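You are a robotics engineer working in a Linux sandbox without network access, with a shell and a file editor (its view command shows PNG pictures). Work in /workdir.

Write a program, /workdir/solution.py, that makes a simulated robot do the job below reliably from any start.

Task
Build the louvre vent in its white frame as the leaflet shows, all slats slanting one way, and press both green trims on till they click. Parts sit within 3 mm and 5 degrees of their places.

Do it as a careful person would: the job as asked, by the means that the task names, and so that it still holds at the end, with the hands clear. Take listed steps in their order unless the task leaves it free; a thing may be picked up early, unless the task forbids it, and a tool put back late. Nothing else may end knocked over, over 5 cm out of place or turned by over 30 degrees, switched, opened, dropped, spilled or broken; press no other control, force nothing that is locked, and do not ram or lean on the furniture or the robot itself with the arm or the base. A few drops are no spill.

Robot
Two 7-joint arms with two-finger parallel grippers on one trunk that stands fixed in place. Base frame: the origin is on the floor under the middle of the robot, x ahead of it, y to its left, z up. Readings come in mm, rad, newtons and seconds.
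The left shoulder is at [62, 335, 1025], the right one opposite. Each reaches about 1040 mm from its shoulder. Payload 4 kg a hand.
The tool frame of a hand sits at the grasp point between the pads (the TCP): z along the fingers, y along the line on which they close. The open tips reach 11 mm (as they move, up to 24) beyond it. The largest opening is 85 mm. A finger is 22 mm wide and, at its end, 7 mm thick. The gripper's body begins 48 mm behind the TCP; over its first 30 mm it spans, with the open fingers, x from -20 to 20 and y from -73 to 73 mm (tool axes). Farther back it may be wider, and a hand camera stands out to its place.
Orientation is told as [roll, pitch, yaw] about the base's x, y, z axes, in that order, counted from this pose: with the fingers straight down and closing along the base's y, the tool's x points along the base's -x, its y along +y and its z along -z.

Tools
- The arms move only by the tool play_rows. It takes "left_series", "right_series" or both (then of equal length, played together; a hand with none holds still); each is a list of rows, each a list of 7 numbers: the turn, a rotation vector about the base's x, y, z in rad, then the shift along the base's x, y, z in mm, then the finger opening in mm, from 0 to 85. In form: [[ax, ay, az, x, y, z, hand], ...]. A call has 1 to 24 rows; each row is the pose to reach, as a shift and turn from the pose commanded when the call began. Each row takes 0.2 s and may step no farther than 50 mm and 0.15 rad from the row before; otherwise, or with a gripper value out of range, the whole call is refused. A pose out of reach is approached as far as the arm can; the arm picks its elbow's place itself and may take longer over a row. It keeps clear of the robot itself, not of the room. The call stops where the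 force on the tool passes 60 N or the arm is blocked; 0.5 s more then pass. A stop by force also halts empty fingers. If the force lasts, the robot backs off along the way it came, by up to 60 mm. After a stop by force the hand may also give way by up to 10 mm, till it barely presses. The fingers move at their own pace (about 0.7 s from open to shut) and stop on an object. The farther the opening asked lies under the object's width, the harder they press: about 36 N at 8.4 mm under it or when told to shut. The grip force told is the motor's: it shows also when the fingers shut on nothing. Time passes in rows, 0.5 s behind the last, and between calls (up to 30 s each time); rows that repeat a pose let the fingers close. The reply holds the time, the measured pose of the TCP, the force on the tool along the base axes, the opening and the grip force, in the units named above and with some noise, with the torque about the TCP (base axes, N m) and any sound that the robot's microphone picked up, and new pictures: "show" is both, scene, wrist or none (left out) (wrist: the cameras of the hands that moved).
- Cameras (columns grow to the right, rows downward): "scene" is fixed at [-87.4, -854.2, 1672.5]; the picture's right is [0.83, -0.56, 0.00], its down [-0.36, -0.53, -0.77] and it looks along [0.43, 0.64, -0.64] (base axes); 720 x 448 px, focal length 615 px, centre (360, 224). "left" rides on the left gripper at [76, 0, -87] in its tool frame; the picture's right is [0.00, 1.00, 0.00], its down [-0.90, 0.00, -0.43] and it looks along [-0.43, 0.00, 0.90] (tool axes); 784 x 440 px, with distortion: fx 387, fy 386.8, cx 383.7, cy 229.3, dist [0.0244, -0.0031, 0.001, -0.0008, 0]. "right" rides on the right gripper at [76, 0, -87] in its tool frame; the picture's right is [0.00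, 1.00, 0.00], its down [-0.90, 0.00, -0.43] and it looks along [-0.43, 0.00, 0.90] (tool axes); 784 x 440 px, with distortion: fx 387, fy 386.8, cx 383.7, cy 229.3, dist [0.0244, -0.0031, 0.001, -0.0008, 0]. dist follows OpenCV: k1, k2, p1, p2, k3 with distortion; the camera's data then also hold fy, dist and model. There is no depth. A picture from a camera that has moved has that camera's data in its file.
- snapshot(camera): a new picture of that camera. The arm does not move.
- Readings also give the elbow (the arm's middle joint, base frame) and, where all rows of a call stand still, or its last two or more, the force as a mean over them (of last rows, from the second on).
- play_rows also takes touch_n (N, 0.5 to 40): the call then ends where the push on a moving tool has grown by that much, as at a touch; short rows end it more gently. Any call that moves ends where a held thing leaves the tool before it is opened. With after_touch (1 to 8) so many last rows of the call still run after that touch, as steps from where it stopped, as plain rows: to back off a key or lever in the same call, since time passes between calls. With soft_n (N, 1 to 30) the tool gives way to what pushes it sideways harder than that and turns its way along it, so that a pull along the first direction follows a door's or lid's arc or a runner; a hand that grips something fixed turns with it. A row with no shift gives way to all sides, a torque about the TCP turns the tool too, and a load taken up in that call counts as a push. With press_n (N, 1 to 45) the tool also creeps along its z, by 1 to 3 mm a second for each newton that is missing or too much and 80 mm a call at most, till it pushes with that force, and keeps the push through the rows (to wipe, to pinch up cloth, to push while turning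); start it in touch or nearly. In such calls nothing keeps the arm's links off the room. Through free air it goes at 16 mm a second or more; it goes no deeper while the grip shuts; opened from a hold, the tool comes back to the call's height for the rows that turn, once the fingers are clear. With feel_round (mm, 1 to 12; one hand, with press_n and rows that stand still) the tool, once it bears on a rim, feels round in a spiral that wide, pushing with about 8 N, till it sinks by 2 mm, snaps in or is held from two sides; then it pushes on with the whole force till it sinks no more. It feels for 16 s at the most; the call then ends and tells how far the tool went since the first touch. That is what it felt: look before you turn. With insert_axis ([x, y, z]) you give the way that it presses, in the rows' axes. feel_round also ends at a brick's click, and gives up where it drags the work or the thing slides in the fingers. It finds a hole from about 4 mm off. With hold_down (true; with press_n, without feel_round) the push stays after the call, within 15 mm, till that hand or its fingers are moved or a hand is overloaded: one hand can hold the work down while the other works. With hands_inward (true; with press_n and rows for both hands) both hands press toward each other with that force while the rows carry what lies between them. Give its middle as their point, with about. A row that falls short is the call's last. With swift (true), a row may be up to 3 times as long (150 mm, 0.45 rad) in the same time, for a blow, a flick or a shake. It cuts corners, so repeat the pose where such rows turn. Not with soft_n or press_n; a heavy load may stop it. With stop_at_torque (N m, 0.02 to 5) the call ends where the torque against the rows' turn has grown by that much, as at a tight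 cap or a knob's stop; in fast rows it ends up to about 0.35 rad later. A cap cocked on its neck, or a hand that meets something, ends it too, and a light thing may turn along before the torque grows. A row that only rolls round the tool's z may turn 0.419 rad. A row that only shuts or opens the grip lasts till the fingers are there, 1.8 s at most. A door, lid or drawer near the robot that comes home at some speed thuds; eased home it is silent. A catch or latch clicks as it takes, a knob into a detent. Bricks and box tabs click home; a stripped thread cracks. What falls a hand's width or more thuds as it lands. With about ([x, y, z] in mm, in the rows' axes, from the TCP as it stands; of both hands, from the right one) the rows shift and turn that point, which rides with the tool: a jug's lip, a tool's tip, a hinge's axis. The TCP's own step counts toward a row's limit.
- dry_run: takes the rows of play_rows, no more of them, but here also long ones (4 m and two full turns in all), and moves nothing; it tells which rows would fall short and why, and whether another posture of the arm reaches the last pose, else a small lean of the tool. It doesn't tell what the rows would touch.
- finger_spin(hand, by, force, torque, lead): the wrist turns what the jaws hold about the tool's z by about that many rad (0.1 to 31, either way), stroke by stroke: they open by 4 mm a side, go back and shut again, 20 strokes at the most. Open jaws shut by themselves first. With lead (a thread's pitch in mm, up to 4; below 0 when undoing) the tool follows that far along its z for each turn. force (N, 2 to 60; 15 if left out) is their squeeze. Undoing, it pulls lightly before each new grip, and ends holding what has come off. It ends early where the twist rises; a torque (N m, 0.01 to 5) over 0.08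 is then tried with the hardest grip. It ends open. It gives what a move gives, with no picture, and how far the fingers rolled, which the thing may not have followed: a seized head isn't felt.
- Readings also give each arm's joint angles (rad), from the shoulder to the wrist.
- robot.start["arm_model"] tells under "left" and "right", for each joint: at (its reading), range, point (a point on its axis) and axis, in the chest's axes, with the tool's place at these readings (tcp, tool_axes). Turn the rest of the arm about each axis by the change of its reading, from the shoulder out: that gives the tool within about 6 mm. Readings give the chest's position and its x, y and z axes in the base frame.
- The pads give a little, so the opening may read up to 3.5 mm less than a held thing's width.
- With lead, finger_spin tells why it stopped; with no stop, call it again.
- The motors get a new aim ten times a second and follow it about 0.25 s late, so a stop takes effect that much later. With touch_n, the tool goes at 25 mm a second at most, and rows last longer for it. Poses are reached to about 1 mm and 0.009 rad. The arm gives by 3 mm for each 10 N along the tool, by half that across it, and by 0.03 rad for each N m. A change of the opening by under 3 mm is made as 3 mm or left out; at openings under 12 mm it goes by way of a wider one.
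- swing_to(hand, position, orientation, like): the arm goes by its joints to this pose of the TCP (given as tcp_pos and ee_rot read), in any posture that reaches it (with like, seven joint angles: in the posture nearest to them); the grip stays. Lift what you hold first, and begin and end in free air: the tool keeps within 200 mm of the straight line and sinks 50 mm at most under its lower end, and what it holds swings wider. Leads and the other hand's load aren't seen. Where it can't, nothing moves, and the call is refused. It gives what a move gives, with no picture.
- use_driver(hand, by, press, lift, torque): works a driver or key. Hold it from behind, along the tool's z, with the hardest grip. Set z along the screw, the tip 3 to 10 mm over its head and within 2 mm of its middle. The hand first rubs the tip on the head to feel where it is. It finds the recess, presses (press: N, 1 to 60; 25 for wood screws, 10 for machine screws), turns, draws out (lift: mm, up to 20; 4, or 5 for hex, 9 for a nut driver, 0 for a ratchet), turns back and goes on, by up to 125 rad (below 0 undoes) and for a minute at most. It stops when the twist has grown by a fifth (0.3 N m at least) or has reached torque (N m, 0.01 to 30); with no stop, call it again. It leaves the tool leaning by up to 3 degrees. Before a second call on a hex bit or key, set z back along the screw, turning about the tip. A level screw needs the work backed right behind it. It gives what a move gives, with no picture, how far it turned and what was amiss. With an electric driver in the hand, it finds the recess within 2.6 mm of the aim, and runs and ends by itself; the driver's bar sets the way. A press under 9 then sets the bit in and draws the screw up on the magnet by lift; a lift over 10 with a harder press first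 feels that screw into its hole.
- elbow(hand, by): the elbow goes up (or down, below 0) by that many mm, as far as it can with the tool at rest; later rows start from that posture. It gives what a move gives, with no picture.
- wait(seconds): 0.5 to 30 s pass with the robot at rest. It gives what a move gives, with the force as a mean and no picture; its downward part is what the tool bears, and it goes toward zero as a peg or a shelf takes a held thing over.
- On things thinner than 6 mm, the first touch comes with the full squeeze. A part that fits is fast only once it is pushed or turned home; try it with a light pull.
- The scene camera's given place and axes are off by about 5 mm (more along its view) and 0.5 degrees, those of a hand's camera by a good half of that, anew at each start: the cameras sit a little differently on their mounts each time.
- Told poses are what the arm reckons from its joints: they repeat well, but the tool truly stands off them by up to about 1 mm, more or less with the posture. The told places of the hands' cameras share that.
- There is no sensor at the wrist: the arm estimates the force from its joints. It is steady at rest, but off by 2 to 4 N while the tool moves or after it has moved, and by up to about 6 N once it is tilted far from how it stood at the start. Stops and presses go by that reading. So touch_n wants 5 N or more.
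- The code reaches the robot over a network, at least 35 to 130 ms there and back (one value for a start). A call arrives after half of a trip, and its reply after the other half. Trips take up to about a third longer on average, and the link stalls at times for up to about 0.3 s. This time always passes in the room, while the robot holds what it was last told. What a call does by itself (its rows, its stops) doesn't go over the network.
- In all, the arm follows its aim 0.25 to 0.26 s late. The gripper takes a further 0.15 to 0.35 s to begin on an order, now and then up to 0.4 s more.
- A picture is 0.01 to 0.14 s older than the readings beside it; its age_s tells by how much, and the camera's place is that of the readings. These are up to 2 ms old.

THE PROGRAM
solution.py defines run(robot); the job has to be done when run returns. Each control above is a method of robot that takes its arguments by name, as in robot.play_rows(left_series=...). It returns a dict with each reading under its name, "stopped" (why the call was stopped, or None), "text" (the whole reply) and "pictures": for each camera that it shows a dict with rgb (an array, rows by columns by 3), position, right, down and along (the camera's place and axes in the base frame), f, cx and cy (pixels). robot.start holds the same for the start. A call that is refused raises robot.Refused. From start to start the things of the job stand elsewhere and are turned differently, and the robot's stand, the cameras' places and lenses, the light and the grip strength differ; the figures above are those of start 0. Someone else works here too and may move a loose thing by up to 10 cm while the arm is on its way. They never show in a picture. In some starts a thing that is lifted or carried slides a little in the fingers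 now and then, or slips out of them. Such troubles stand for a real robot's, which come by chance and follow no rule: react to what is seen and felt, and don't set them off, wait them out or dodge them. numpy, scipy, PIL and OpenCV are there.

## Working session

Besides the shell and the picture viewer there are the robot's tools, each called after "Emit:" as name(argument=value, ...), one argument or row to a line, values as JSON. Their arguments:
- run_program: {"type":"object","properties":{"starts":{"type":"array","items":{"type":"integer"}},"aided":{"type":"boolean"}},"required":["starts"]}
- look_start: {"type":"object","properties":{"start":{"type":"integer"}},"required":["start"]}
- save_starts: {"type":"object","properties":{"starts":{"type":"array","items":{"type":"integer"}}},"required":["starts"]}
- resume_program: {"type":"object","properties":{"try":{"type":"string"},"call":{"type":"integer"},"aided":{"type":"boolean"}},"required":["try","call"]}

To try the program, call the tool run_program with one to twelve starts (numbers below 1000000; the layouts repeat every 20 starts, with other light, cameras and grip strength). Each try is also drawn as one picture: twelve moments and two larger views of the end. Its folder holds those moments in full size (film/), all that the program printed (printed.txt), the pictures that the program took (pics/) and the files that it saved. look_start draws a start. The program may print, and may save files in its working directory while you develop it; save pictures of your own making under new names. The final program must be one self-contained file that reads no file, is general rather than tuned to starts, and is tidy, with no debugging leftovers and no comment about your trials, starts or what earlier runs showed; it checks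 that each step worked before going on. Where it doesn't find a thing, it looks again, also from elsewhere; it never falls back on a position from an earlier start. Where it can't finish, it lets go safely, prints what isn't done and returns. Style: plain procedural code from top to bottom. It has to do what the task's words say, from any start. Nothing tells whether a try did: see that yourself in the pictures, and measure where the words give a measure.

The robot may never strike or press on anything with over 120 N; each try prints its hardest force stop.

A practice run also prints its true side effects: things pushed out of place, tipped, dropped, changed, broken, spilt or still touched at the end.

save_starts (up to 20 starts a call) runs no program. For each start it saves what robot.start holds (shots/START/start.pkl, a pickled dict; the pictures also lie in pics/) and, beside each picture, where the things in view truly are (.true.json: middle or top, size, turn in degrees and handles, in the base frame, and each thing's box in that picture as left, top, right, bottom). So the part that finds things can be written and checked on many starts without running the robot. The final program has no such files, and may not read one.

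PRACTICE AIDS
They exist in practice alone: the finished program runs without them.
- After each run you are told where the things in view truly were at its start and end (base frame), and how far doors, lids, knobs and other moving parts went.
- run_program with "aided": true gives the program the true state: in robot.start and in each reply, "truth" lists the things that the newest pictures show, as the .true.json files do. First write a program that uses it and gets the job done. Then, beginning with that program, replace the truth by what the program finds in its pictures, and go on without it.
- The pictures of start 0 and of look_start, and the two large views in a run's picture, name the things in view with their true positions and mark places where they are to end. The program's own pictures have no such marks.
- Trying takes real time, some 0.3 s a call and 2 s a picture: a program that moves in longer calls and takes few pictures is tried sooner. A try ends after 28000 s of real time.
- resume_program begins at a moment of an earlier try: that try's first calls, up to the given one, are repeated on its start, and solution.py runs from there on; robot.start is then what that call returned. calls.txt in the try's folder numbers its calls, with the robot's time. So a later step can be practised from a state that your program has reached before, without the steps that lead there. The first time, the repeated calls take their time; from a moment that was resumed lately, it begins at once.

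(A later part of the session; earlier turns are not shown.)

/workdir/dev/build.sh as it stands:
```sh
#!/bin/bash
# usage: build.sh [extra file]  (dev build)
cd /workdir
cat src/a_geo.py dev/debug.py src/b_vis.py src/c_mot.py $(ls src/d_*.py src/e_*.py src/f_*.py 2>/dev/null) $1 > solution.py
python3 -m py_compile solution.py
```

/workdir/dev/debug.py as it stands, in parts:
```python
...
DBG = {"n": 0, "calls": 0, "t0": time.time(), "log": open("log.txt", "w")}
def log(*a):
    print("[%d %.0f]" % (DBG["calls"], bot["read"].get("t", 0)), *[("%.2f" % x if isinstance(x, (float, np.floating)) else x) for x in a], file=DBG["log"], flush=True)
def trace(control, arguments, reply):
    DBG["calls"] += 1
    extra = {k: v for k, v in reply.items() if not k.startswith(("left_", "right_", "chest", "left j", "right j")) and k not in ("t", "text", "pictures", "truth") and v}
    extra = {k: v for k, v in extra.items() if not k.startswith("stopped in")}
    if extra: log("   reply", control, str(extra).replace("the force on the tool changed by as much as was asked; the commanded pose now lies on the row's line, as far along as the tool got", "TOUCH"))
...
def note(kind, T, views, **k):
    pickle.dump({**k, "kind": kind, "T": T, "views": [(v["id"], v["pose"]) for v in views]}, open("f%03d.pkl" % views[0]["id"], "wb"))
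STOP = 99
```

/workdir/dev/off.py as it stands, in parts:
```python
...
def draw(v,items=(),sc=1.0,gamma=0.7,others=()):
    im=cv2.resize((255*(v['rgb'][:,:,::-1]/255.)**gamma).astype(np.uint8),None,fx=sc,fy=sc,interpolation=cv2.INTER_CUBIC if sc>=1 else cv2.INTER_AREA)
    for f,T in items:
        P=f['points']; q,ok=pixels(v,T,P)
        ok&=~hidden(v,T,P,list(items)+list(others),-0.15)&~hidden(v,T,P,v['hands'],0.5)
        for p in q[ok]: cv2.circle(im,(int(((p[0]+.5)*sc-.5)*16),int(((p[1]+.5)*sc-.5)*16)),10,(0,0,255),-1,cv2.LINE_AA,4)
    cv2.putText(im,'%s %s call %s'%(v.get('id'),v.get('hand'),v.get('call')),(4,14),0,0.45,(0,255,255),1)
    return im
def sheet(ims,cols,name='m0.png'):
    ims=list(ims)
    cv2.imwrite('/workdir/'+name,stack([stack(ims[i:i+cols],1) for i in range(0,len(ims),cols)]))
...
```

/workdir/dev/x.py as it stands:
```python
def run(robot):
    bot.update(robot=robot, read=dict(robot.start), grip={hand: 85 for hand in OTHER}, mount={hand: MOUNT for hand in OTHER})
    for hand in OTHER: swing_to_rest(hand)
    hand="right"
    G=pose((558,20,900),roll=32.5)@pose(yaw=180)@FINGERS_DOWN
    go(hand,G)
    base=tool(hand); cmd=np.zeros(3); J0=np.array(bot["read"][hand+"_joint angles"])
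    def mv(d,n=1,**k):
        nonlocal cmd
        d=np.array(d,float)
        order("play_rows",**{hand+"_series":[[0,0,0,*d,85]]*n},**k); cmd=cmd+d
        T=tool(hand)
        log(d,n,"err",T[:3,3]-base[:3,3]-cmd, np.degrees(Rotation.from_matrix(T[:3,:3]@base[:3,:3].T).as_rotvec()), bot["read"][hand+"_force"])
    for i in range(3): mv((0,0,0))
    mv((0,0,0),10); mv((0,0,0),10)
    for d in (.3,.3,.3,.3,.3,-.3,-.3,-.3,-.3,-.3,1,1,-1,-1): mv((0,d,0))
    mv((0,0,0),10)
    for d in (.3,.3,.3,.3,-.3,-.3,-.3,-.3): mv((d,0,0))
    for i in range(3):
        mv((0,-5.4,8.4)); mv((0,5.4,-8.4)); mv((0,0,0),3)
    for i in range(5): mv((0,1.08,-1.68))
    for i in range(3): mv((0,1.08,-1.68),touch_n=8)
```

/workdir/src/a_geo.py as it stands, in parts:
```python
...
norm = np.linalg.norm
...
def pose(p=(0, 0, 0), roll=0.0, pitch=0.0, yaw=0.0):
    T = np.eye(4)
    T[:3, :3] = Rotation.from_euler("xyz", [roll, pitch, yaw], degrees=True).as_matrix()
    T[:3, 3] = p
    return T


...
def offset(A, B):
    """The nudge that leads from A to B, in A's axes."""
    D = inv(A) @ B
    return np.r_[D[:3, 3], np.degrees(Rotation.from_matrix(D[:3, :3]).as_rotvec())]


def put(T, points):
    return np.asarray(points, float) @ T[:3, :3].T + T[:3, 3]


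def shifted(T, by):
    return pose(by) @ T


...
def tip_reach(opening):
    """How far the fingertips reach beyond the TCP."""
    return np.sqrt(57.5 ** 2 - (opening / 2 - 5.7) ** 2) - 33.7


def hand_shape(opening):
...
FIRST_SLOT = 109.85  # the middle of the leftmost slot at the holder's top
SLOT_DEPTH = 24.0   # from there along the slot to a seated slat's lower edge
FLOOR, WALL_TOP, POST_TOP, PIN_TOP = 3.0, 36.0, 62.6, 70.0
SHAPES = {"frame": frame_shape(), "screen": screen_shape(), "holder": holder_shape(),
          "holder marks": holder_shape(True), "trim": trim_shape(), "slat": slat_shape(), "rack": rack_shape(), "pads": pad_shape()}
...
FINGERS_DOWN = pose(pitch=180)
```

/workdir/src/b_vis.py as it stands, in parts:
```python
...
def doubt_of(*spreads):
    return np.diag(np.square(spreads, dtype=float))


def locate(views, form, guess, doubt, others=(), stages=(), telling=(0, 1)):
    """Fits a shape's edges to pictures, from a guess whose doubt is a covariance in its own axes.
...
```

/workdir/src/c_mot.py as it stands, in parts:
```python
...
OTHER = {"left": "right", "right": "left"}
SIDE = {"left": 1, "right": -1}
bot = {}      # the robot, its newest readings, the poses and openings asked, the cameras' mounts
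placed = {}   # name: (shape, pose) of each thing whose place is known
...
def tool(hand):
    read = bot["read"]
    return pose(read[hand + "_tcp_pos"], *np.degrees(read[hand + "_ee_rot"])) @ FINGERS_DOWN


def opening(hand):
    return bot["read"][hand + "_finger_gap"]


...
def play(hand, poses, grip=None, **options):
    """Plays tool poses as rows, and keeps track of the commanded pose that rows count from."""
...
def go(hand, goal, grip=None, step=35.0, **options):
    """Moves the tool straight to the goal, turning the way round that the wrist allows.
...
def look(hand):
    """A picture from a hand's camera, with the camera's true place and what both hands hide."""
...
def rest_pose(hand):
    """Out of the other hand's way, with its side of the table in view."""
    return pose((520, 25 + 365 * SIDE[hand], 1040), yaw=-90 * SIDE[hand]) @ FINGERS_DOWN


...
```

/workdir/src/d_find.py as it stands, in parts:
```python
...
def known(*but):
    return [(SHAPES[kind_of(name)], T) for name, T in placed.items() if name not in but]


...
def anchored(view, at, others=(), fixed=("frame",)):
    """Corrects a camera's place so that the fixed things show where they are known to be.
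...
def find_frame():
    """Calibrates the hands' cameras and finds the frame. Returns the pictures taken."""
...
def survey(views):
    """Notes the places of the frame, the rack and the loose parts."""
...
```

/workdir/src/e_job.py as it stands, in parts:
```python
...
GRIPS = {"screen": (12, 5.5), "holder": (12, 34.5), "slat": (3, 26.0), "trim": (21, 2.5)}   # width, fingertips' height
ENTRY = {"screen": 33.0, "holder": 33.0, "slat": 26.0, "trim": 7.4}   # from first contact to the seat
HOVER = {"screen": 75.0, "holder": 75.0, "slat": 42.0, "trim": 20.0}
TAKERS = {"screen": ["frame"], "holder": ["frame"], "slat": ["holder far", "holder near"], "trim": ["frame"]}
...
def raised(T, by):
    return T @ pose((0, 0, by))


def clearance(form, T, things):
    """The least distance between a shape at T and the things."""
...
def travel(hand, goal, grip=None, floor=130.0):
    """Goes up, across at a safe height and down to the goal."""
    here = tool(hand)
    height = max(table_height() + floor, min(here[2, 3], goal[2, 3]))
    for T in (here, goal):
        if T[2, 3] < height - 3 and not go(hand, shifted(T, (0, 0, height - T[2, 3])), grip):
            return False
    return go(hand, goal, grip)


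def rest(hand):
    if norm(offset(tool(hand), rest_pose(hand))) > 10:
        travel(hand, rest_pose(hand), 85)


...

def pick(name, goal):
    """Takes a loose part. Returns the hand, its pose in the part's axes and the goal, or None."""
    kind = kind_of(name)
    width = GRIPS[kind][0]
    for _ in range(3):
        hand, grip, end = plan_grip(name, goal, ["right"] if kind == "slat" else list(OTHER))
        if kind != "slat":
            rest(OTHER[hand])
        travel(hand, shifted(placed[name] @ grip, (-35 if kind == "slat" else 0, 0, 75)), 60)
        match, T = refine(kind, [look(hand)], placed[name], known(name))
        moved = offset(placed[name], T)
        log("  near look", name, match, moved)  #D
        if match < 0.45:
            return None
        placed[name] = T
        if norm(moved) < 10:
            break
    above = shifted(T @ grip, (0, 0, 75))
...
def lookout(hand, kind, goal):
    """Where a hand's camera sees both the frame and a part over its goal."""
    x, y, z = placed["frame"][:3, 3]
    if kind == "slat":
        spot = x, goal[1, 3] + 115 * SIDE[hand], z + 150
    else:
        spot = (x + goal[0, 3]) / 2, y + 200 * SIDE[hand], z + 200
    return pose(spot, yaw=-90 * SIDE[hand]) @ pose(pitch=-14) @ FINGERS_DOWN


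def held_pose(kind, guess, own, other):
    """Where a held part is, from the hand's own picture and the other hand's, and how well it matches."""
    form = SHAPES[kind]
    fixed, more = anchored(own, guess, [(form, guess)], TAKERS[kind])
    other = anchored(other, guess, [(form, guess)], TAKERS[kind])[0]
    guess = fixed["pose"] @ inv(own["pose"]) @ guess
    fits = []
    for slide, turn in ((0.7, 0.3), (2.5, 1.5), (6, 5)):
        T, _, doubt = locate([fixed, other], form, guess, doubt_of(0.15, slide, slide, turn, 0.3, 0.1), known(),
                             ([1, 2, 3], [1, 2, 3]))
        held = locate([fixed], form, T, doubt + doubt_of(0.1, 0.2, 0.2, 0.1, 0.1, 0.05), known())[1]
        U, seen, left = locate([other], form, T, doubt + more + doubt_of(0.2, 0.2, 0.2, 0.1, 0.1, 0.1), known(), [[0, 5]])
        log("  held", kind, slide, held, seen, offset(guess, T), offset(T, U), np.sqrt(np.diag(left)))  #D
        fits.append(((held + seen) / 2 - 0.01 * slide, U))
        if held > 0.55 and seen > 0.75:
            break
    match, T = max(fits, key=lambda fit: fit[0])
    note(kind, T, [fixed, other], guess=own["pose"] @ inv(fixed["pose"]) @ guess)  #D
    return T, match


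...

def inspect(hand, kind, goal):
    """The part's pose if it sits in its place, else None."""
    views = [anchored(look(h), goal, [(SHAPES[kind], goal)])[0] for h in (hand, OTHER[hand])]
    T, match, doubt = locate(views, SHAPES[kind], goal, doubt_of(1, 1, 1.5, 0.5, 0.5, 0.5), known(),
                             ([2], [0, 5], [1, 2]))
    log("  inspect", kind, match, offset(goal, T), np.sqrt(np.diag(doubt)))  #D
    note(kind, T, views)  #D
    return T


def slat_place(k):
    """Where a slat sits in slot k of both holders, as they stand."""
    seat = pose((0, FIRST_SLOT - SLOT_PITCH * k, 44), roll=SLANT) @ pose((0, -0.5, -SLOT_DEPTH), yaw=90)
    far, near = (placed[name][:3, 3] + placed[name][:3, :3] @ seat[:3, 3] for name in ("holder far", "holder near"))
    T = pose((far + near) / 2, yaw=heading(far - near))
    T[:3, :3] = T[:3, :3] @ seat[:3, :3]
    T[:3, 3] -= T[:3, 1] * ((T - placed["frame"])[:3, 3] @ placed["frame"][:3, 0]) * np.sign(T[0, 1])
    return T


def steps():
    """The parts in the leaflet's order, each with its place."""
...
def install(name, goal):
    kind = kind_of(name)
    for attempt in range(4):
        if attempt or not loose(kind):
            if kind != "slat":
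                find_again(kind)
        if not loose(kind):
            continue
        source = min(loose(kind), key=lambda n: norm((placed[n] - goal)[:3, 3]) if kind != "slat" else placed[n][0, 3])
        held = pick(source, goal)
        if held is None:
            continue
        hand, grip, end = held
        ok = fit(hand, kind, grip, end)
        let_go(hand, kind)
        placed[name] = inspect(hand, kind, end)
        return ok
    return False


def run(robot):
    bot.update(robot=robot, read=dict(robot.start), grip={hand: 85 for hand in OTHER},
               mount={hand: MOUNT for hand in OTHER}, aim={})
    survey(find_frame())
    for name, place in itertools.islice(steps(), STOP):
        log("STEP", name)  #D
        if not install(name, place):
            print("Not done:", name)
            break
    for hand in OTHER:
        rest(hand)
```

```bash
cd /workdir; dev/lg 011 | grep "still\|STEP" | head -12;  dev/lg 011 "STEP slat 1" | head -70
```

```text
[10 32] STEP screen
[15 51]   still there 0.93 0.95 [-0.21 -0.    0.05  0.2   0.05 -0.02]
[17 54]   still there 0.79 0.84 [ 0.05 -0.    0.03  0.16  0.04 -0.04]
[30 75] STEP holder far
[36 84]   still there 0.94 0.92 [ 0.15 -0.02  0.11 -0.04 -0.01 -0.03]
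[38 87]   still there 0.87 0.85 [ 0.03 -0.38  0.2  -0.13 -0.01 -0.03]
[51 108] STEP holder near
[58 122]   still there 0.93 0.97 [-0.38  0.24 -0.07  0.09 -0.07 -0.02]
[60 125]   still there 0.84 0.97 [-0.27  0.32 -0.35  0.11 -0.05  0.04]
[73 145] STEP slat 1
[77 150]   still there 0.88 0.98 [-0.4  -0.16 -0.16 -0.1   0.02  0.07]
[79 153]   still there 0.87 0.98 [-0.44 -0.    0.15 -0.01  0.1   0.11]
[73 145] STEP slat 1
[73 145]   plan slat loose 0 2.02 right yaw 90.08 180.14 [-0.   -0.   49.65] clear 8.00
[75 148]   near look slat loose 0 0.76 [-0.37  0.69 -0.8  -0.03 -0.07 -0.08]
[77 150]   still there 0.88 0.98 [-0.4  -0.16 -0.16 -0.1   0.02  0.07]
[79 153]   still there 0.87 0.98 [-0.44 -0.    0.15 -0.01  0.1   0.11]
[79 153]   at grip [ 0.13 -0.25 -0.23  0.04 -0.03 -0.13]
[80 155]   gap 2.90 31.10 [-2.1, -0.6, 1.8]
[82 161]    reply play_rows {'stopped': 'stopped in row 17 (left hand): the force on the tool passed its limit at 73 N (the readings are from after th
[83 163]    reply play_rows {'stopped': 'stopped in row 8 (left hand): the force on the tool passed its limit at 68 N (the readings are from after the
[84 165]    reply play_rows {'stops so far': '2, the hardest at 73 N'}
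[84 165]   SHORT left [ 53.16  63.39  27.83   2.72 -13.55  11.69]
[85 166]    reply play_rows {'stops so far': '2, the hardest at 73 N'}
[86 166]    reply play_rows {'stops so far': '2, the hardest at 73 N'}
[86 166]   held slat 0.70 0.12 0.00 [ 0.01 -0.11 -0.26 -0.01 -0.03 -0.  ] [ 0.04 -0.   -0.14 -0.01  0.   -0.  ] [0.8  0.95 0.41 0.35 0.28 0.24]
[86 166]   held slat 2.50 0.39 0.07 [ 0.   -4.52 -5.5   1.08 -0.12 -0.02] [ 0.02 -0.   -0.1   0.05  0.    0.  ] [0.77 0.67 0.41 0.39 0.28 0.24]
[86 166]   held slat 6 0.00 0.19 [  0.01 -18.22 -27.8   -3.52   0.17  -0.  ] [ 0.1  -0.07 -0.06  0.03 -0.01 -0.  ] [0.69 0.4  0.39 0.32 0.29 0.24]
[87 170]    reply play_rows {'stops so far': '2, the hardest at 73 N'}
[87 170]   before [ 0.75  0.15 29.77 -0.11 -0.27  0.27] [-1.3, 0.8, 1.5]
[88 172]    reply play_rows {'stopped': "stopped in row 9 (right hand): TOUCH", 'stops so far': '2, the hardest at 73 N'}
[88 172]   after [ 0.91 -0.07  6.81 -0.1  -0.1   0.06] [-2.4, 0.7, 1.5]
[89 174]    reply play_rows {'stops so far': '2, the hardest at 73 N'}
[90 174]    reply play_rows {'stops so far': '2, the hardest at 73 N'}
[91 175]    reply play_rows {'stops so far': '2, the hardest at 73 N'}
[91 175]   held slat 0.70 0.22 0.12 [ 0.17 -0.81 -1.32  0.23  0.21  0.04] [ 0.05 -0.03 -0.18 -0.02  0.02 -0.01] [0.24 0.23 0.26 0.28 0.24 0.15]
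[91 175]   held slat 2.50 0.64 0.19 [ 0.18 -4.08 -8.08 -3.1   0.21  0.03] [ 0.07 -0.02 -0.2  -0.09  0.02 -0.  ] [0.23 0.19 0.23 0.25 0.23 0.15]
[91 175]   held slat 6 0.45 0.21 [  0.13  -5.63 -12.73  -5.13   0.28   0.03] [ 0.   -0.01 -0.02 -0.03  0.01  0.01] [0.22 0.13 0.23 0.24 0.23 0.15]
[92 177]    reply play_rows {'stops so far': '2, the hardest at 73 N'}
[92 177]   before [ 0.62  0.3  29.99 -0.17 -0.1  -0.04] [-1.1, -0.4, -0.9]
[93 179]    reply play_rows {'stopped': "stopped in row 8 (right hand): TOUCH", 'stops so far': '2, the hardest at 73 N'}
[93 179]   after [ 1.   -0.11  6.64 -0.26 -0.33  0.02] [-1.2, 1.6, 1.4]
[94 180]    reply play_rows {'stops so far': '2, the hardest at 73 N'}
[95 181]    reply play_rows {'stops so far': '2, the hardest at 73 N'}
[96 182]    reply play_rows {'stops so far': '2, the hardest at 73 N'}
[96 182]   held slat 0.70 0.07 0.13 [ 0.15 -0.24  0.22 -0.05  0.07  0.03] [-0.   -0.04  0.02 -0.04 -0.02 -0.  ] [0.24 0.22 0.26 0.28 0.23 0.15]
[96 182]   held slat 2.50 0.00 0.26 [ 0.16 -3.19 -9.18 -2.94  0.07  0.04] [-0.02  0.01 -0.01  0.03  0.03  0.02] [0.22 0.21 0.23 0.27 0.22 0.15]
[96 182]   held slat 6 0.20 0.21 [  0.16  -4.54 -10.32  -5.2    0.07   0.03] [ 0.01 -0.07  0.01 -0.07 -0.02  0.01] [0.22 0.13 0.23 0.23 0.22 0.15]
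[97 184]    reply play_rows {'stops so far': '2, the hardest at 73 N'}
[97 184]   before [-0.16  0.22 28.62  0.09  0.07 -0.06] [-1.4, -0.3, -0.1]
[98 186]    reply play_rows {'stopped': "stopped in row 9 (right hand): TOUCH", 'stops so far': '2, the hardest at 73 N'}
[98 186]   after [ 0.9  -0.87  6.64 -0.32 -0.22 -0.07] [-1.7, 1.0, 2.0]
[99 188]    reply play_rows {'stops so far': '2, the hardest at 73 N'}
[100 189]    reply play_rows {'stops so far': '2, the hardest at 73 N'}
[101 191]    reply play_rows {'stops so far': '2, the hardest at 73 N'}
[102 192]    reply play_rows {'stops so far': '2, the hardest at 73 N'}
[103 192]    reply play_rows {'stops so far': '2, the hardest at 73 N'}
[103 192]   inspect slat 0.25 [ 0.39 -1.64  0.43  0.12  0.03  0.23] [0.25 0.32 0.33 0.39 0.33 0.22]
[104 193]    reply play_rows {'stops so far': '2, the hardest at 73 N'}
[105 199]    reply play_rows {'stops so far': '2, the hardest at 73 N'}
[106 201]    reply play_rows {'stops so far': '2, the hardest at 73 N'}
[107 206]    reply play_rows {'stops so far': '2, the hardest at 73 N'}
```

```bash
cd /workdir && python3 - <<'E'
s=open('src/e_job.py').read()
s=s.replace('''        if kind != "slat":
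            rest(OTHER[hand])
        travel(hand, shifted(placed''','''        if kind == "slat":
            travel(OTHER[hand], lookout(OTHER[hand], kind, goal), 85)
        else:
            rest(OTHER[hand])
        travel(hand, shifted(placed''')
s=s.replace('''    here = tool(hand)
    height = max(''','''    here = bot["aim"][hand]
    if norm(offset(here, goal)) < 2 and grip in (None, bot["grip"][hand]):
        return True
    height = max(''')
s=s.replace('''    if norm(offset(tool(hand), rest_pose(hand))) > 10:
        travel(hand, rest_pose(hand), 85)''','''    travel(hand, rest_pose(hand), 85)''')
open('src/e_job.py','w').write(s)
s=open('dev/debug.py').read()
s=s.replace('''not k.startswith("stopped in")}''','''not k.startswith(("stopped in", "stops so far"))}
    try:
        P = []
        for h in ("left", "right"):
            w = put(tool(h), (0, 0, -310)); e = np.array(bot["read"][h + "_elbow"]); t = put(tool(h), (0, 0, -100))
            P.append(np.r_[np.linspace(e, w, 12), np.linspace(w, t, 8)])
        arms = norm(P[0][:, None] - P[1], axis=-1).min() - 100
        hands = 999 if norm((tool("left") - tool("right"))[:3, 3]) > 330 else clearance(hand_shape(opening("left")), tool("left"), [(hand_shape(opening("right")), tool("right"))])
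        if arms < 60 or hands < 35: log("   CLOSE arms", arms, "hands", hands)
    except Exception as e: log("ERR", e)''')
open('dev/debug.py','w').write(s)
E
echo "STOP=6" > dev/x.py; dev/build.sh dev/x.py
```

```text
(no output)
```

Emit:
run_program(
  starts=[0],
)

```text
start 0: the program ran to its end; ended at 253 s after 137 calls; force stops 0; side effects: none; picture: runs/012_start0/film.png
truly, at the start (base frame, mm): insect screen middle [484.0, 321.0, 749.0], turned 13.0 degrees; slat holder middle [345.0, 2.0, 762.0], turned -86.0 degrees; slat holder middle [421.0, 49.0, 762.0], turned -94.0 degrees; louvre slat middle [399.0, -282.0, 769.0], turned 0.0 degrees; louvre slat middle [433.0, -282.0, 769.0], turned 0.0 degrees; louvre slat middle [467.0, -282.0, 769.0], turned 0.0 degrees; louvre slat middle [501.0, -282.0, 769.0], turned 0.0 degrees; louvre slat middle [535.0, -282.0, 769.0], turned 0.0 degrees; louvre slat middle [569.0, -282.0, 769.0], turned 0.0 degrees; louvre slat middle [603.0, -282.0, 769.0], turned 0.0 degrees; louvre slat middle [637.0, -282.0, 769.0], turned 0.0 degrees; cover trim middle [518.0, 222.0, 746.0], turned 0.0 degrees; cover trim middle [493.0, -177.0, 746.0], turned 0.0 degrees; louvre frame middle [558.0, 20.0, 775.0], turned -90.0 degrees; louvre leaflet middle [843.0, 24.0, 873.0], turned -80.0 degrees
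truly, at the end (base frame, mm): insect screen middle [559.0, 20.0, 752.0], turned 90.0 degrees; slat holder middle [503.0, 20.0, 765.0], turned -90.0 degrees; slat holder middle [613.0, 21.0, 765.0], turned -90.0 degrees; louvre slat middle [558.0, 132.0, 782.0], turned 90.0 degrees; louvre slat middle [558.0, 100.0, 782.0], turned 90.0 degrees; louvre slat middle [558.0, 68.0, 782.0], turned 90.0 degrees; louvre slat middle [501.0, -282.0, 769.0], turned 0.0 degrees; louvre slat middle [535.0, -282.0, 769.0], turned 0.0 degrees; louvre slat middle [569.0, -282.0, 769.0], turned 0.0 degrees; louvre slat middle [603.0, -282.0, 769.0], turned 0.0 degrees; louvre slat middle [637.0, -282.0, 769.0], turned 0.0 degrees; cover trim middle [518.0, 222.0, 746.0], turned 0.0 degrees; cover trim middle [493.0, -177.0, 746.0], turned 0.0 degrees
```

```bash
cd /workdir; dev/lg 012 | grep CLOSE | head;  dev/lg 012 "STEP slat 1" "refine\|still" | head -70; ls runs/012_start0/f*.pkl
```

```text
[73 143] STEP slat 1
[73 143]   plan slat loose 0 2.02 right yaw 90.08 180.46 [-0.   -0.   49.65] clear 8.00
[78 155]   near look slat loose 0 0.83 [-0.25  0.42 -0.72 -0.04 -0.08 -0.1 ]
[82 160]   at grip [ 0.28  0.27 -0.35  0.18  0.19 -0.15]
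[83 162]   gap 2.90 31.10 [-0.3, 0.1, 1.0]
[88 171]     anchor 29 0.68 [-0.41 -0.29  0.44 -0.04 -0.04 -0.09] [0.11 0.07 0.23 0.1  0.15 0.07]
[88 171]     anchor 30 0.69 [ 0.34 -0.31 -0.1  -0.1  -0.08  0.01] [0.54 0.18 0.21 0.13 0.13 0.12]
[88 171]   held slat 0.70 0.85 0.59 [ 0.   -0.77  1.08  0.04 -0.16  0.04] [-0.03 -0.12  0.08  0.03 -0.03 -0.  ] [0.24 0.19 0.12 0.15 0.23 0.15]
[88 171]   held slat 2.50 0.34 0.79 [ 0.   -0.93  1.21  0.21 -0.17  0.04] [-0.06 -0.06  0.01  0.01 -0.02 -0.  ] [0.24 0.2  0.12 0.16 0.23 0.15]
[88 171]   held slat 6 0.34 0.80 [-0.   -0.95  1.23  0.24 -0.17  0.04] [-0.06 -0.05  0.01  0.   -0.01 -0.  ] [0.24 0.2  0.12 0.16 0.23 0.15]
[89 173]   before [-0.04 -0.19 29.64 -0.09 -0.02  0.06] [-0.4, 1.4, 2.3]
[90 175]   after [ 0.58 -0.12 -0.81 -0.09 -0.13  0.07] [-1.9, -0.5, 3.7]
[93 179]     anchor 31 0.62 [-0.38 -0.24  0.1   0.02 -0.03  0.11] [0.14 0.1  0.57 0.15 0.19 0.09]
[94 180]     anchor 32 0.72 [ 0.06 -0.41  0.12 -0.06 -0.02  0.  ] [0.41 0.11 0.16 0.12 0.16 0.12]
[94 180]   inspect slat 0.45 [-2.03 -0.07 -1.31 -0.04 -0.5   0.06] [0.15 0.36 0.12 0.18 0.22 0.12]
[94 180] STEP slat 2
[94 180]   plan slat loose 1 2.06 right yaw 90.08 180.47 [-0.   -0.   49.65] clear 8.00
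[98 187]   near look slat loose 1 0.81 [-0.16  0.2  -0.49  0.01 -0.1  -0.06]
[102 192]   at grip [ 0.26  0.36  0.03  0.23 -0.11 -0.16]
[103 194]   gap 2.90 30.20 [-0.6, -1.8, 0.4]
[108 203]     anchor 36 0.68 [-0.38 -0.27  0.58 -0.05 -0.03 -0.09] [0.09 0.06 0.18 0.09 0.11 0.06]
[108 203]     anchor 37 0.63 [ 0.16 -0.03 -0.55 -0.06 -0.05  0.02] [0.54 0.16 0.19 0.13 0.12 0.12]
[108 203]   held slat 0.70 0.12 0.78 [-0.02 -0.72  1.16  0.1   0.01  0.03] [-0.04 -0.05  0.04  0.03 -0.01 -0.  ] [0.23 0.18 0.11 0.14 0.22 0.14]
[108 203]   held slat 2.50 0.21 0.78 [-0.02 -0.82  1.21  0.16  0.01  0.03] [-0.04  0.   -0.    0.01 -0.01 -0.  ] [0.23 0.19 0.11 0.15 0.22 0.14]
[108 203]   held slat 6 0.22 0.77 [-0.02 -0.82  1.22  0.17  0.01  0.03] [-0.04  0.01 -0.    0.01 -0.01 -0.  ] [0.23 0.19 0.11 0.15 0.22 0.14]
[109 205]   before [-0.47  0.42 28.87  0.29  0.16  0.08] [-2.5, 0.2, 0.6]
[110 207]   after [ 0.45 -0.07 -0.87 -0.12 -0.07 -0.14] [-1.1, -1.1, 4.5]
[113 211]     anchor 38 0.73 [-0.07 -0.08 -0.07 -0.18 -0.01 -0.03] [0.16 0.09 0.39 0.12 0.19 0.07]
[114 212]     anchor 39 0.75 [ 0.04 -0.25 -0.07 -0.09 -0.08 -0.07] [0.34 0.11 0.19 0.12 0.14 0.1 ]
[114 212]   inspect slat 0.52 [-1.89  0.25 -1.45 -0.1  -0.33  0.25] [0.35 0.33 0.13 0.2  0.46 0.15]
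[114 212] STEP slat 3
[114 212]   plan slat loose 2 2.11 right yaw 90.08 180.47 [-0.   -0.   49.65] clear 8.00
[118 220]   near look slat loose 2 0.84 [-0.22  0.31 -0.72 -0.03 -0.08 -0.06]
[122 225]   at grip [-0.36  0.2   0.25 -0.16  0.09  0.12]
[123 226]   gap 2.90 30.60 [-0.6, 1.1, 0.9]
[128 235]     anchor 43 0.73 [ 0.03  0.17  0.44 -0.02 -0.06 -0.1 ] [0.08 0.05 0.15 0.08 0.09 0.06]
[128 235]     anchor 44 0.61 [ 0.99 -0.16 -0.47 -0.13 -0.13  0.01] [0.46 0.15 0.17 0.13 0.11 0.11]
[128 235]   held slat 0.70 0.45 0.70 [-0.14  0.05 -1.4   0.03 -0.15  0.  ] [-0.03 -0.04 -0.1   0.02 -0.01 -0.01] [0.23 0.2  0.12 0.14 0.21 0.14]
[128 235]   held slat 2.50 0.56 0.72 [-0.14  0.07 -1.54  0.07 -0.14  0.  ] [-0.02 -0.05 -0.02  0.01 -0.   -0.  ] [0.23 0.2  0.12 0.15 0.21 0.14]
[128 235]   held slat 6 0.56 0.70 [-0.14  0.08 -1.56  0.07 -0.14  0.  ] [-0.02 -0.05 -0.01  0.01 -0.   -0.  ] [0.23 0.2  0.12 0.15 0.21 0.14]
[129 237]   before [ 0.45  0.44 29.34  0.15 -0.07 -0.18] [-2.6, -0.1, -0.8]
[130 240]   after [ 0.35 -0.31 -0.92 -0.09  0.1  -0.03] [-1.7, 1.1, 1.9]
[133 243]     anchor 45 0.66 [ 0.1  -0.12 -0.08 -0.04 -0.03  0.09] [0.21 0.09 0.44 0.11 0.18 0.07]
[134 244]     anchor 46 0.75 [ 0.15 -0.19 -0.1  -0.06 -0.11 -0.07] [0.27 0.11 0.15 0.12 0.08 0.09]
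[134 244]   inspect slat 0.43 [-2.35 -0.15 -1.45 -0.1   0.01 -0.13] [0.13 0.34 0.13 0.19 0.2  0.11]
runs/012_start0/f008.pkl
runs/012_start0/f010.pkl
runs/012_start0/f015.pkl
runs/012_start0/f017.pkl
runs/012_start0/f022.pkl
runs/012_start0/f024.pkl
runs/012_start0/f029.pkl
runs/012_start0/f031.pkl
runs/012_start0/f036.pkl
runs/012_start0/f038.pkl
runs/012_start0/f043.pkl
runs/012_start0/f045.pkl
```

```bash
cd /workdir && cat > t.py <<'E'
from dev.off import *
def show(run,n,sc):
    f=L('%s/f%03d.pkl'%(RD(run),n)); ims=[]
    for i,P in f['views']:
        v=V(run,i); v['pose']=P; placed.clear(); placed.update(v['placed'])
        ims.append(draw(v,[(SHAPES[f['kind']],f['T'])]+[(SHAPES['holder'],placed[k]) for k in ('holder far','holder near')],sc,others=known()))
    return ims
sheet(show('012',36,1.1)+show('012',38,1.1),2)
E
python3 t.py
```

```text
(no output)
```

View /workdir/m0.png

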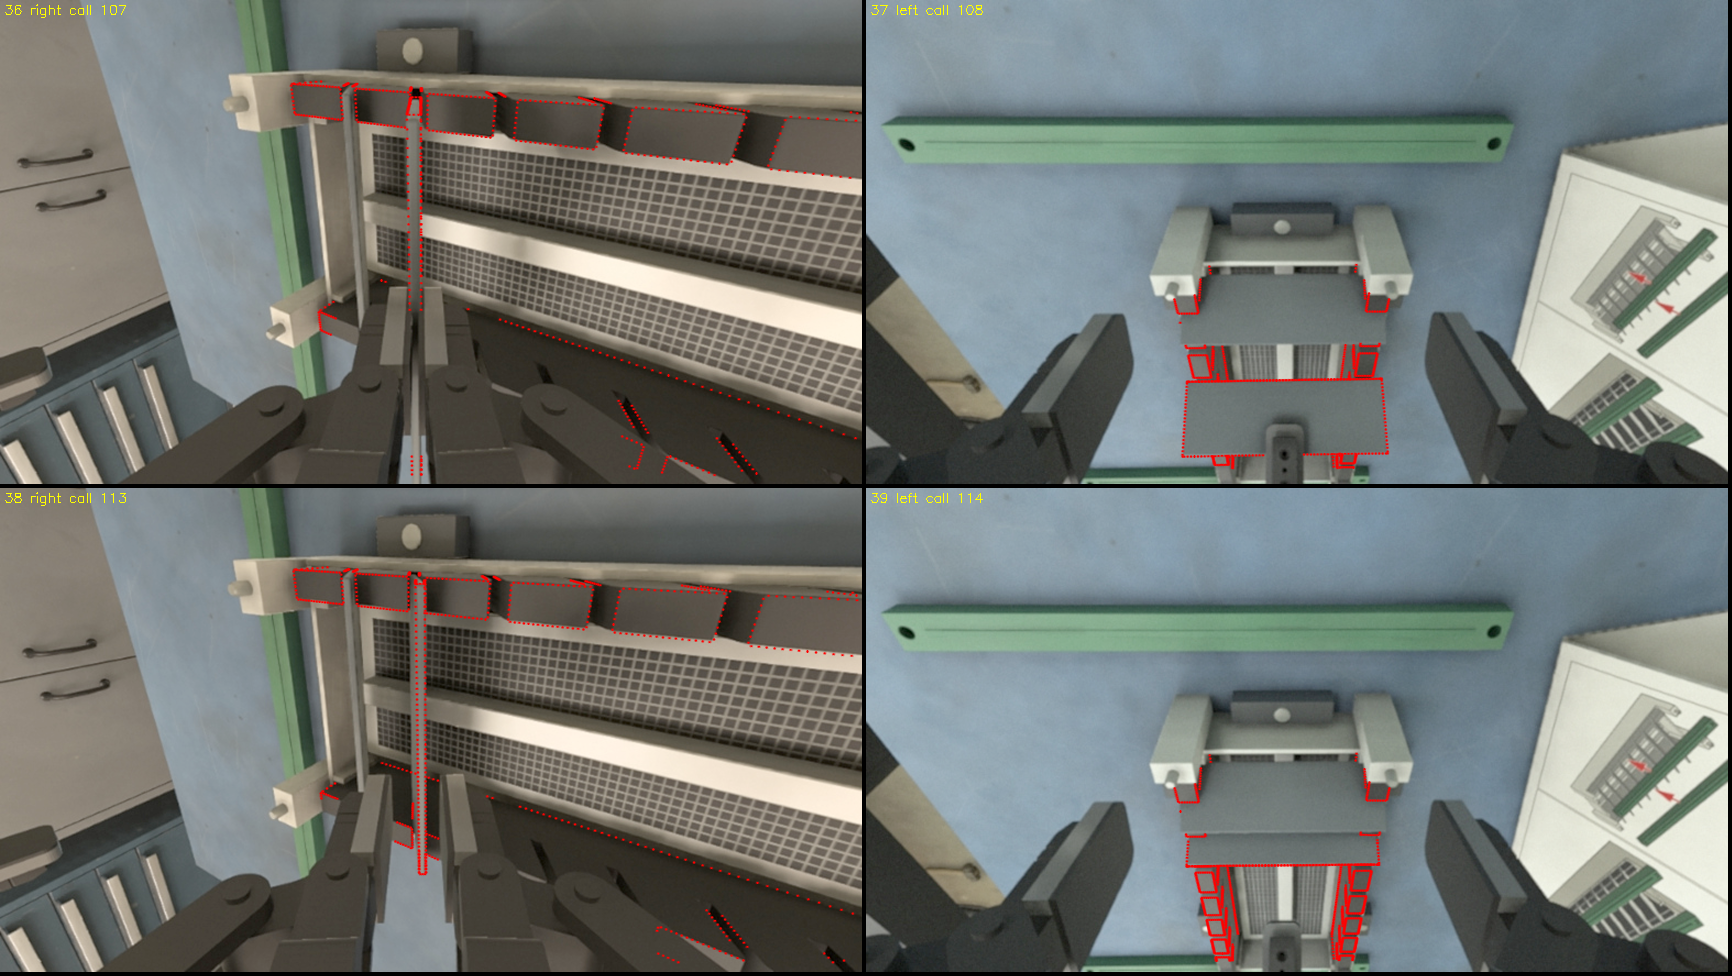

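```bash
cd /workdir && python3 - <<'E'
s=open('src/a_geo.py').read()
s=s.replace("SLOT_DEPTH = 24.0 ","SLOT_DEPTH = 25.5 ")
open('src/a_geo.py','w').write(s)
s=open('src/e_job.py').read()
s=s.replace('"slat": 26.0, "trim": 7.4}','"slat": 27.0, "trim": 7.4}')
s=s.replace("doubt + doubt_of(0.1, 0.2, 0.2, 0.1, 0.1, 0.05), known())[1]","doubt + doubt_of(0.1, 0.2, 0.2, 0.1, 0.1, 0.05), known(), (), (0,))[1]")
s=s.replace("doubt_of(1, 1, 1.5, 0.5, 0.5, 0.5), known(),","doubt_of(0.6, 1, 1.5, 0.5, 0.5, 0.3), known(),")
s=s.replace('''def slat_place(k):''','''def press_trim(hand, goal):
    """Presses both ends of a trim down with the shut fingers. Returns the number of clicks."""
    clicks = 0
    for end in (1, -1):
        top = placed["frame"] @ pose((offset(placed["frame"], goal)[0], 146 * end * SIDE[hand], POST_TOP + 12))
        touch = raised(top @ pose(yaw=-90 * SIDE[hand]) @ FINGERS_DOWN, -tip_reach(0))
        travel(hand, shifted(touch, (0, 0, 20)), 0)
        go(hand, shifted(touch, (0, 0, -3)), step=5, touch_n=6)
        log("  touch", (tool(hand) - touch)[:3, 3], bot["read"][hand + "_force"])  #D
        for force in (15, 25, 35):
            reply = play(hand, [bot["aim"][hand]] * 6, press_n=force)
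            log("  press", force, (tool(hand) - touch)[:3, 3], bot["read"][hand + "_force"], reply["text"])  #D
            bot["aim"][hand] = tool(hand)
        go(hand, shifted(touch, (0, 0, 25)))
    return clicks


def slat_place(k):''')
s=s.replace('''        placed[name] = inspect(hand, kind, end)
''','''        placed[name] = inspect(hand, kind, end)
        if kind == "trim" and ok:
            rest(OTHER[hand])
            press_trim(hand, end)
''')
open('src/e_job.py','w').write(s)
E
dev/build.sh
```

```text
(no output)
```

Emit:
run_program(
  starts=[0],
)

```text
start 0: the program ran to its end; ended at 489 s after 271 calls; force stops 0; side effects: none; picture: runs/013_start0/film.png
truly, at the start (base frame, mm): insect screen middle [484.0, 321.0, 749.0], turned 13.0 degrees; slat holder middle [345.0, 2.0, 762.0], turned -86.0 degrees; slat holder middle [421.0, 49.0, 762.0], turned -94.0 degrees; louvre slat middle [399.0, -282.0, 769.0], turned 0.0 degrees; louvre slat middle [433.0, -282.0, 769.0], turned 0.0 degrees; louvre slat middle [467.0, -282.0, 769.0], turned 0.0 degrees; louvre slat middle [501.0, -282.0, 769.0], turned 0.0 degrees; louvre slat middle [535.0, -282.0, 769.0], turned 0.0 degrees; louvre slat middle [569.0, -282.0, 769.0], turned 0.0 degrees; louvre slat middle [603.0, -282.0, 769.0], turned 0.0 degrees; louvre slat middle [637.0, -282.0, 769.0], turned 0.0 degrees; cover trim middle [518.0, 222.0, 746.0], turned 0.0 degrees; cover trim middle [493.0, -177.0, 746.0], turned 0.0 degrees; louvre frame middle [558.0, 20.0, 775.0], turned -90.0 degrees; louvre leaflet middle [843.0, 24.0, 873.0], turned -80.0 degrees
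truly, at the end (base frame, mm): insect screen middle [559.0, 20.0, 752.0], turned 90.0 degrees; slat holder middle [503.0, 21.0, 765.0], turned -90.0 degrees; slat holder middle [614.0, 21.0, 765.0], turned -90.0 degrees; louvre slat middle [558.0, 133.0, 782.0], turned 90.0 degrees; louvre slat middle [558.0, 101.0, 782.0], turned 90.0 degrees; louvre slat middle [559.0, 69.0, 782.0], turned 90.0 degrees; louvre slat middle [558.0, 37.0, 782.0], turned 90.0 degrees; louvre slat middle [559.0, 5.0, 782.0], turned 90.0 degrees; louvre slat middle [559.0, -27.0, 782.0], turned 90.0 degrees; louvre slat middle [559.0, -59.0, 782.0], turned 90.0 degrees; louvre slat middle [559.0, -91.0, 782.0], turned 90.0 degrees; cover trim middle [518.0, 222.0, 746.0], turned 0.0 degrees; cover trim middle [493.0, -177.0, 746.0], turned 0.0 degrees
Not done: trim far
```

```bash
cd /workdir; dev/lg 013 | grep "CLOSE\|inspect\|after" | head -30;  sed -n '/STEP trim far/,$p' runs/013_start0/log.txt | grep -v "refine" | grep "^\[" | cut -c1-220 | head -70
```

```text
[26 70]   after [ 0.53  0.24  0.71 -0.05 -0.06 -0.14] [-1.1, -0.6, 2.5]
[30 76]   inspect screen 1.00 [ 0.76 -0.43 -0.07 -0.12  0.06 -0.04] [0.06 0.36 0.23 0.13 0.21 0.05]
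[47 104]   after [ 0.74 -0.36  0.04 -0.17 -0.11 -0.01] [-2.4, 0.6, 5.7]
[51 109]   inspect holder 0.74 [ 0.55 -0.24  0.09  0.04 -0.35  0.  ] [0.19 0.12 0.15 0.12 0.26 0.05]
[69 142]   after [-0.54 -0.19 -0.19 -0.01  0.1   0.01] [-1.2, 1.0, 4.8]
[73 146]   inspect holder 0.83 [-0.27 -0.4   0.12 -0.02 -0.4   0.05] [0.18 0.17 0.22 0.13 0.25 0.05]
[90 179]   after [ 0.55 -0.57  0.22 -0.33 -0.04  0.29] [-1.8, -1.8, 3.5]
[94 183]   inspect slat 0.66 [-1.2   0.18 -0.3  -0.06 -0.63  0.1 ] [0.15 0.32 0.12 0.18 0.23 0.12]
[110 211]   after [-0.25 -0.64  0.38 -0.12 -0.18 -0.24] [-2.6, -0.2, -0.2]
[114 216]   inspect slat 0.47 [-0.61 -0.34 -0.5  -0.04 -1.23 -0.11] [0.16 0.35 0.14 0.19 0.24 0.13]
[130 243]   after [-0.53 -0.65  0.44 -0.15 -0.13 -0.06] [-1.4, -4.6, 3.2]
[134 248]   inspect slat 0.20 [ 0.93 -0.36 -0.25 -0.1   0.06  0.07] [0.15 0.49 0.14 0.2  0.22 0.13]
[150 275]   after [-0.11 -0.42  0.76 -0.23  0.09 -0.02] [-1.4, -2.9, 3.5]
[154 280]   inspect slat 0.41 [ 1.09 -0.8  -0.39 -0.09  0.06  0.08] [0.13 0.34 0.13 0.18 0.21 0.12]
[170 308]   after [-0.06 -0.65  0.48 -0.13 -0.05 -0.01] [-2.8, -1.7, 5.5]
[174 313]   inspect slat 0.43 [ 1.22 -0.14 -0.2  -0.03  0.03  0.1 ] [0.13 0.35 0.13 0.2  0.21 0.12]
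[190 340]   after [-0.02 -0.74  0.31 -0.6  -0.29 -0.09] [-3.3, -1.2, 3.7]
[194 345]   inspect slat 0.52 [-1.46 -0.57 -0.14 -0.05  0.01  0.07] [0.14 0.35 0.14 0.2  0.22 0.11]
[210 373]   after [-0.07 -0.58  0.44 -0.37 -0.05 -0.  ] [-2.8, -2.7, 4.2]
[214 378]   inspect slat 0.66 [-1.55 -0.61 -0.25  0.02  0.03  0.1 ] [0.15 0.35 0.13 0.18 0.23 0.11]
[230 406]   after [ 0.18 -0.08 -0.07  0.1  -0.22 -0.07] [-1.9, -2.2, 5.0]
[234 411]   inspect slat 0.39 [-1.37 -0.4  -0.25 -0.01 -0.27  0.04] [0.14 0.34 0.12 0.18 0.21 0.11]
[234 411] STEP trim far
[234 411]   plan trim loose 0 4.13 left yaw 180.07 -89.92 [ 0.  32.  26.1] clear 11.94
[239 423]   near look trim loose 0 0.00 [-0.09  0.   -1.05  0.04 -0.    0.02]
[242 429]     anchor 83 0.86 [ 0.3   0.72  0.24 -0.03  0.01 -0.06] [0.2  0.37 0.57 0.16 0.17 0.08]
[245 434]     anchor 84 0.99 [-0.17 -0.21 -0.02  0.02 -0.    0.01] [0.18 0.34 0.61 0.17 0.17 0.07]
[245 434]   plan trim loose 0 4.13 left yaw 180.10 -89.92 [ 0.  32.  26.1] clear 11.51
[249 443]   near look trim loose 0 0.00 [-0.09  0.   -0.95  0.05 -0.    0.01]
[252 449]     anchor 86 0.85 [ 0.52  0.62  0.23 -0.03  0.   -0.09] [0.21 0.37 0.59 0.17 0.17 0.08]
[255 455]     anchor 87 0.99 [-0.26 -0.09  0.1  -0.03  0.    0.  ] [0.19 0.34 0.57 0.15 0.17 0.07]
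[255 455]   plan trim loose 0 4.13 left yaw 180.13 -89.92 [ 0.  32.  26.1] clear 11.43
[259 464]   near look trim loose 0 0.00 [-0.26  0.   -0.85  0.05 -0.   -0.04]
[262 470]     anchor 89 0.86 [ 0.4   0.51  0.2  -0.03  0.01 -0.04] [0.21 0.37 0.58 0.17 0.17 0.08]
[265 475]     anchor 90 0.98 [-0.14 -0.06 -0.07 -0.01  0.01  0.05] [0.18 0.34 0.58 0.16 0.17 0.07]
[265 475]   plan trim loose 0 4.13 left yaw 180.12 -89.92 [ 0.  32.  26.1] clear 11.45
[269 484]   near look trim loose 0 0.00 [-0.13  0.   -0.98  0.04 -0.   -0.02]
```

```bash
cd /workdir && python3 - <<'E'
s=open('src/e_job.py').read()
s=s.replace('''        travel(hand, shifted(placed[name] @ grip, (-35 if kind == "slat" else 0, 0, 75)), 60)
''','''        travel(hand, viewpoint(kind, placed[name], grip), 60)
''')
s=s.replace('''def pick(name, goal):''','''def viewpoint(kind, T, grip):
    """A pose above a loose part from which the camera sees its far end, or a slat's face."""
    above = T @ shifted(grip, (0, -grip[1, 3], 0))
    if kind == "slat":
        return shifted(above, (-35, 0, 75))
    return shifted(above @ pose((-25, 0, 0)), (0, 0, 95))


def pick(name, goal):''')
old=s[s.index("def inspect("):s.index("def press_trim(")]
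new='''def inspect(hand, kind, goal):
    """The part's pose if it sits in its place, else None."""
    hands = [OTHER[hand]] if kind == "slat" else [hand, OTHER[hand]]
    views = [anchored(look(h), goal, [(SHAPES[kind], goal)], TAKERS[kind])[0] for h in hands]
    T, match, doubt = locate(views, SHAPES[kind], goal, doubt_of(0.3 if kind == "slat" else 0.7, 1, 1.5, 0.5, 0.5, 0.3),
                             known(), ([2, 3], [0, 5], [1, 2]), (1, 2))
    log("  inspect", kind, match, offset(goal, T), np.sqrt(np.diag(doubt)))  #D
    note(kind, T, views)  #D
    return T


'''
s=s.replace(old,new)
s=s.replace('''    survey(find_frame())
    for name, place in itertools.islice(steps(), STOP):
''','''    resume() if RESUME else survey(find_frame())
    for name, place in itertools.islice(steps(), STOP):
        if name in placed:
            continue
        checkpoint(name)  #D
''')
open('src/e_job.py','w').write(s)
E
cat >> dev/debug.py <<'E'
RESUME = None
def checkpoint(name):
    pickle.dump({"placed": placed, "mount": bot["mount"], "aim": bot["aim"], "grip": bot["grip"], "calls": DBG["calls"]}, open("c_%s.pkl" % name.replace(" ", "_"), "wb"))
    log("cpu", time.process_time(), "real", time.time() - DBG["t0"])
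def resume():
    st = pickle.loads(RESUME)
    placed.update(st["placed"]); bot.update(mount=st["mount"], aim=st["aim"], grip=st["grip"]); DBG["calls"] = st["calls"]
    if "chest position" not in bot["read"]: bot["read"]["chest position"] = [0, 0, 1024.6]
E
cat > dev/res.py <<'E'
# res.py RUN STEP [STOP]: builds a solution that resumes there
import sys,glob,pickle,subprocess
d=glob.glob('/workdir/runs/'+sys.argv[1]+'*')[0]
b=open('%s/c_%s.pkl'%(d,sys.argv[2]),'rb').read()
open('/workdir/dev/x.py','w').write('RESUME=%r\nSTOP=%s\n'%(b,sys.argv[3] if len(sys.argv)>3 else 99))
subprocess.run(['/workdir/dev/build.sh','dev/x.py']); print(d.split('/')[-1],'call',pickle.loads(b)['calls'])
E
cat > t.py <<'E'
from dev.off import *
v=V('013',82); print(v['call'], list(v['placed']))
w=V('013',81); 
rd=w['read']
aim={h:pose(rd[h+'_tcp_pos'],*np.degrees(rd[h+'_ee_rot']))@FINGERS_DOWN for h in OTHER}
pickle.dump({'placed':v['placed'],'mount':v['mount'],'aim':aim,'grip':{'left':85,'right':15},'calls':w['call']},open(RD('013')+'/c_trim_far.pkl','wb'))
E
python3 t.py; python3 dev/res.py 013 trim_far
```

```text
239 ['frame', 'trim loose 0', 'trim loose 1', 'rack', 'screen', 'holder far', 'holder near', 'slat 1', 'slat 2', 'slat 3', 'slat 4', 'slat 5', 'slat 6', 'slat 7', 'slat 8']
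013_start0 call 234
```

Emit:
resume_program(
  try="013_start0",
  call=234,
)

```text
start 0: the program ran to its end; ended at 553 s after 84 calls; force stops 0; side effects: none; picture: runs/014_start0/film.png
truly, at the start (base frame, mm): insect screen middle [484.0, 321.0, 749.0], turned 13.0 degrees; slat holder middle [345.0, 2.0, 762.0], turned -86.0 degrees; slat holder middle [421.0, 49.0, 762.0], turned -94.0 degrees; louvre slat middle [399.0, -282.0, 769.0], turned 0.0 degrees; louvre slat middle [433.0, -282.0, 769.0], turned 0.0 degrees; louvre slat middle [467.0, -282.0, 769.0], turned 0.0 degrees; louvre slat middle [501.0, -282.0, 769.0], turned 0.0 degrees; louvre slat middle [535.0, -282.0, 769.0], turned 0.0 degrees; louvre slat middle [569.0, -282.0, 769.0], turned 0.0 degrees; louvre slat middle [603.0, -282.0, 769.0], turned 0.0 degrees; louvre slat middle [637.0, -282.0, 769.0], turned 0.0 degrees; cover trim middle [518.0, 222.0, 746.0], turned 0.0 degrees; cover trim middle [493.0, -177.0, 746.0], turned 0.0 degrees; louvre frame middle [558.0, 20.0, 775.0], turned -90.0 degrees; louvre leaflet middle [843.0, 24.0, 873.0], turned -80.0 degrees
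truly, at the end (base frame, mm): insect screen middle [559.0, 20.0, 752.0], turned 90.0 degrees; slat holder middle [503.0, 21.0, 765.0], turned -90.0 degrees; slat holder middle [614.0, 21.0, 765.0], turned -90.0 degrees; louvre slat middle [559.0, 133.0, 782.0], turned 90.0 degrees; louvre slat middle [558.0, 101.0, 782.0], turned 90.0 degrees; louvre slat middle [559.0, 69.0, 782.0], turned 90.0 degrees; louvre slat middle [559.0, 37.0, 782.0], turned 90.0 degrees; louvre slat middle [559.0, 5.0, 782.0], turned 90.0 degrees; louvre slat middle [559.0, -27.0, 782.0], turned 90.0 degrees; louvre slat middle [559.0, -59.0, 782.0], turned 90.0 degrees; louvre slat middle [559.0, -91.0, 782.0], turned 90.0 degrees; cover trim middle [613.0, 21.0, 810.0], turned 90.0 degrees; cover trim middle [504.0, 20.0, 810.0], turned 90.0 degrees
```

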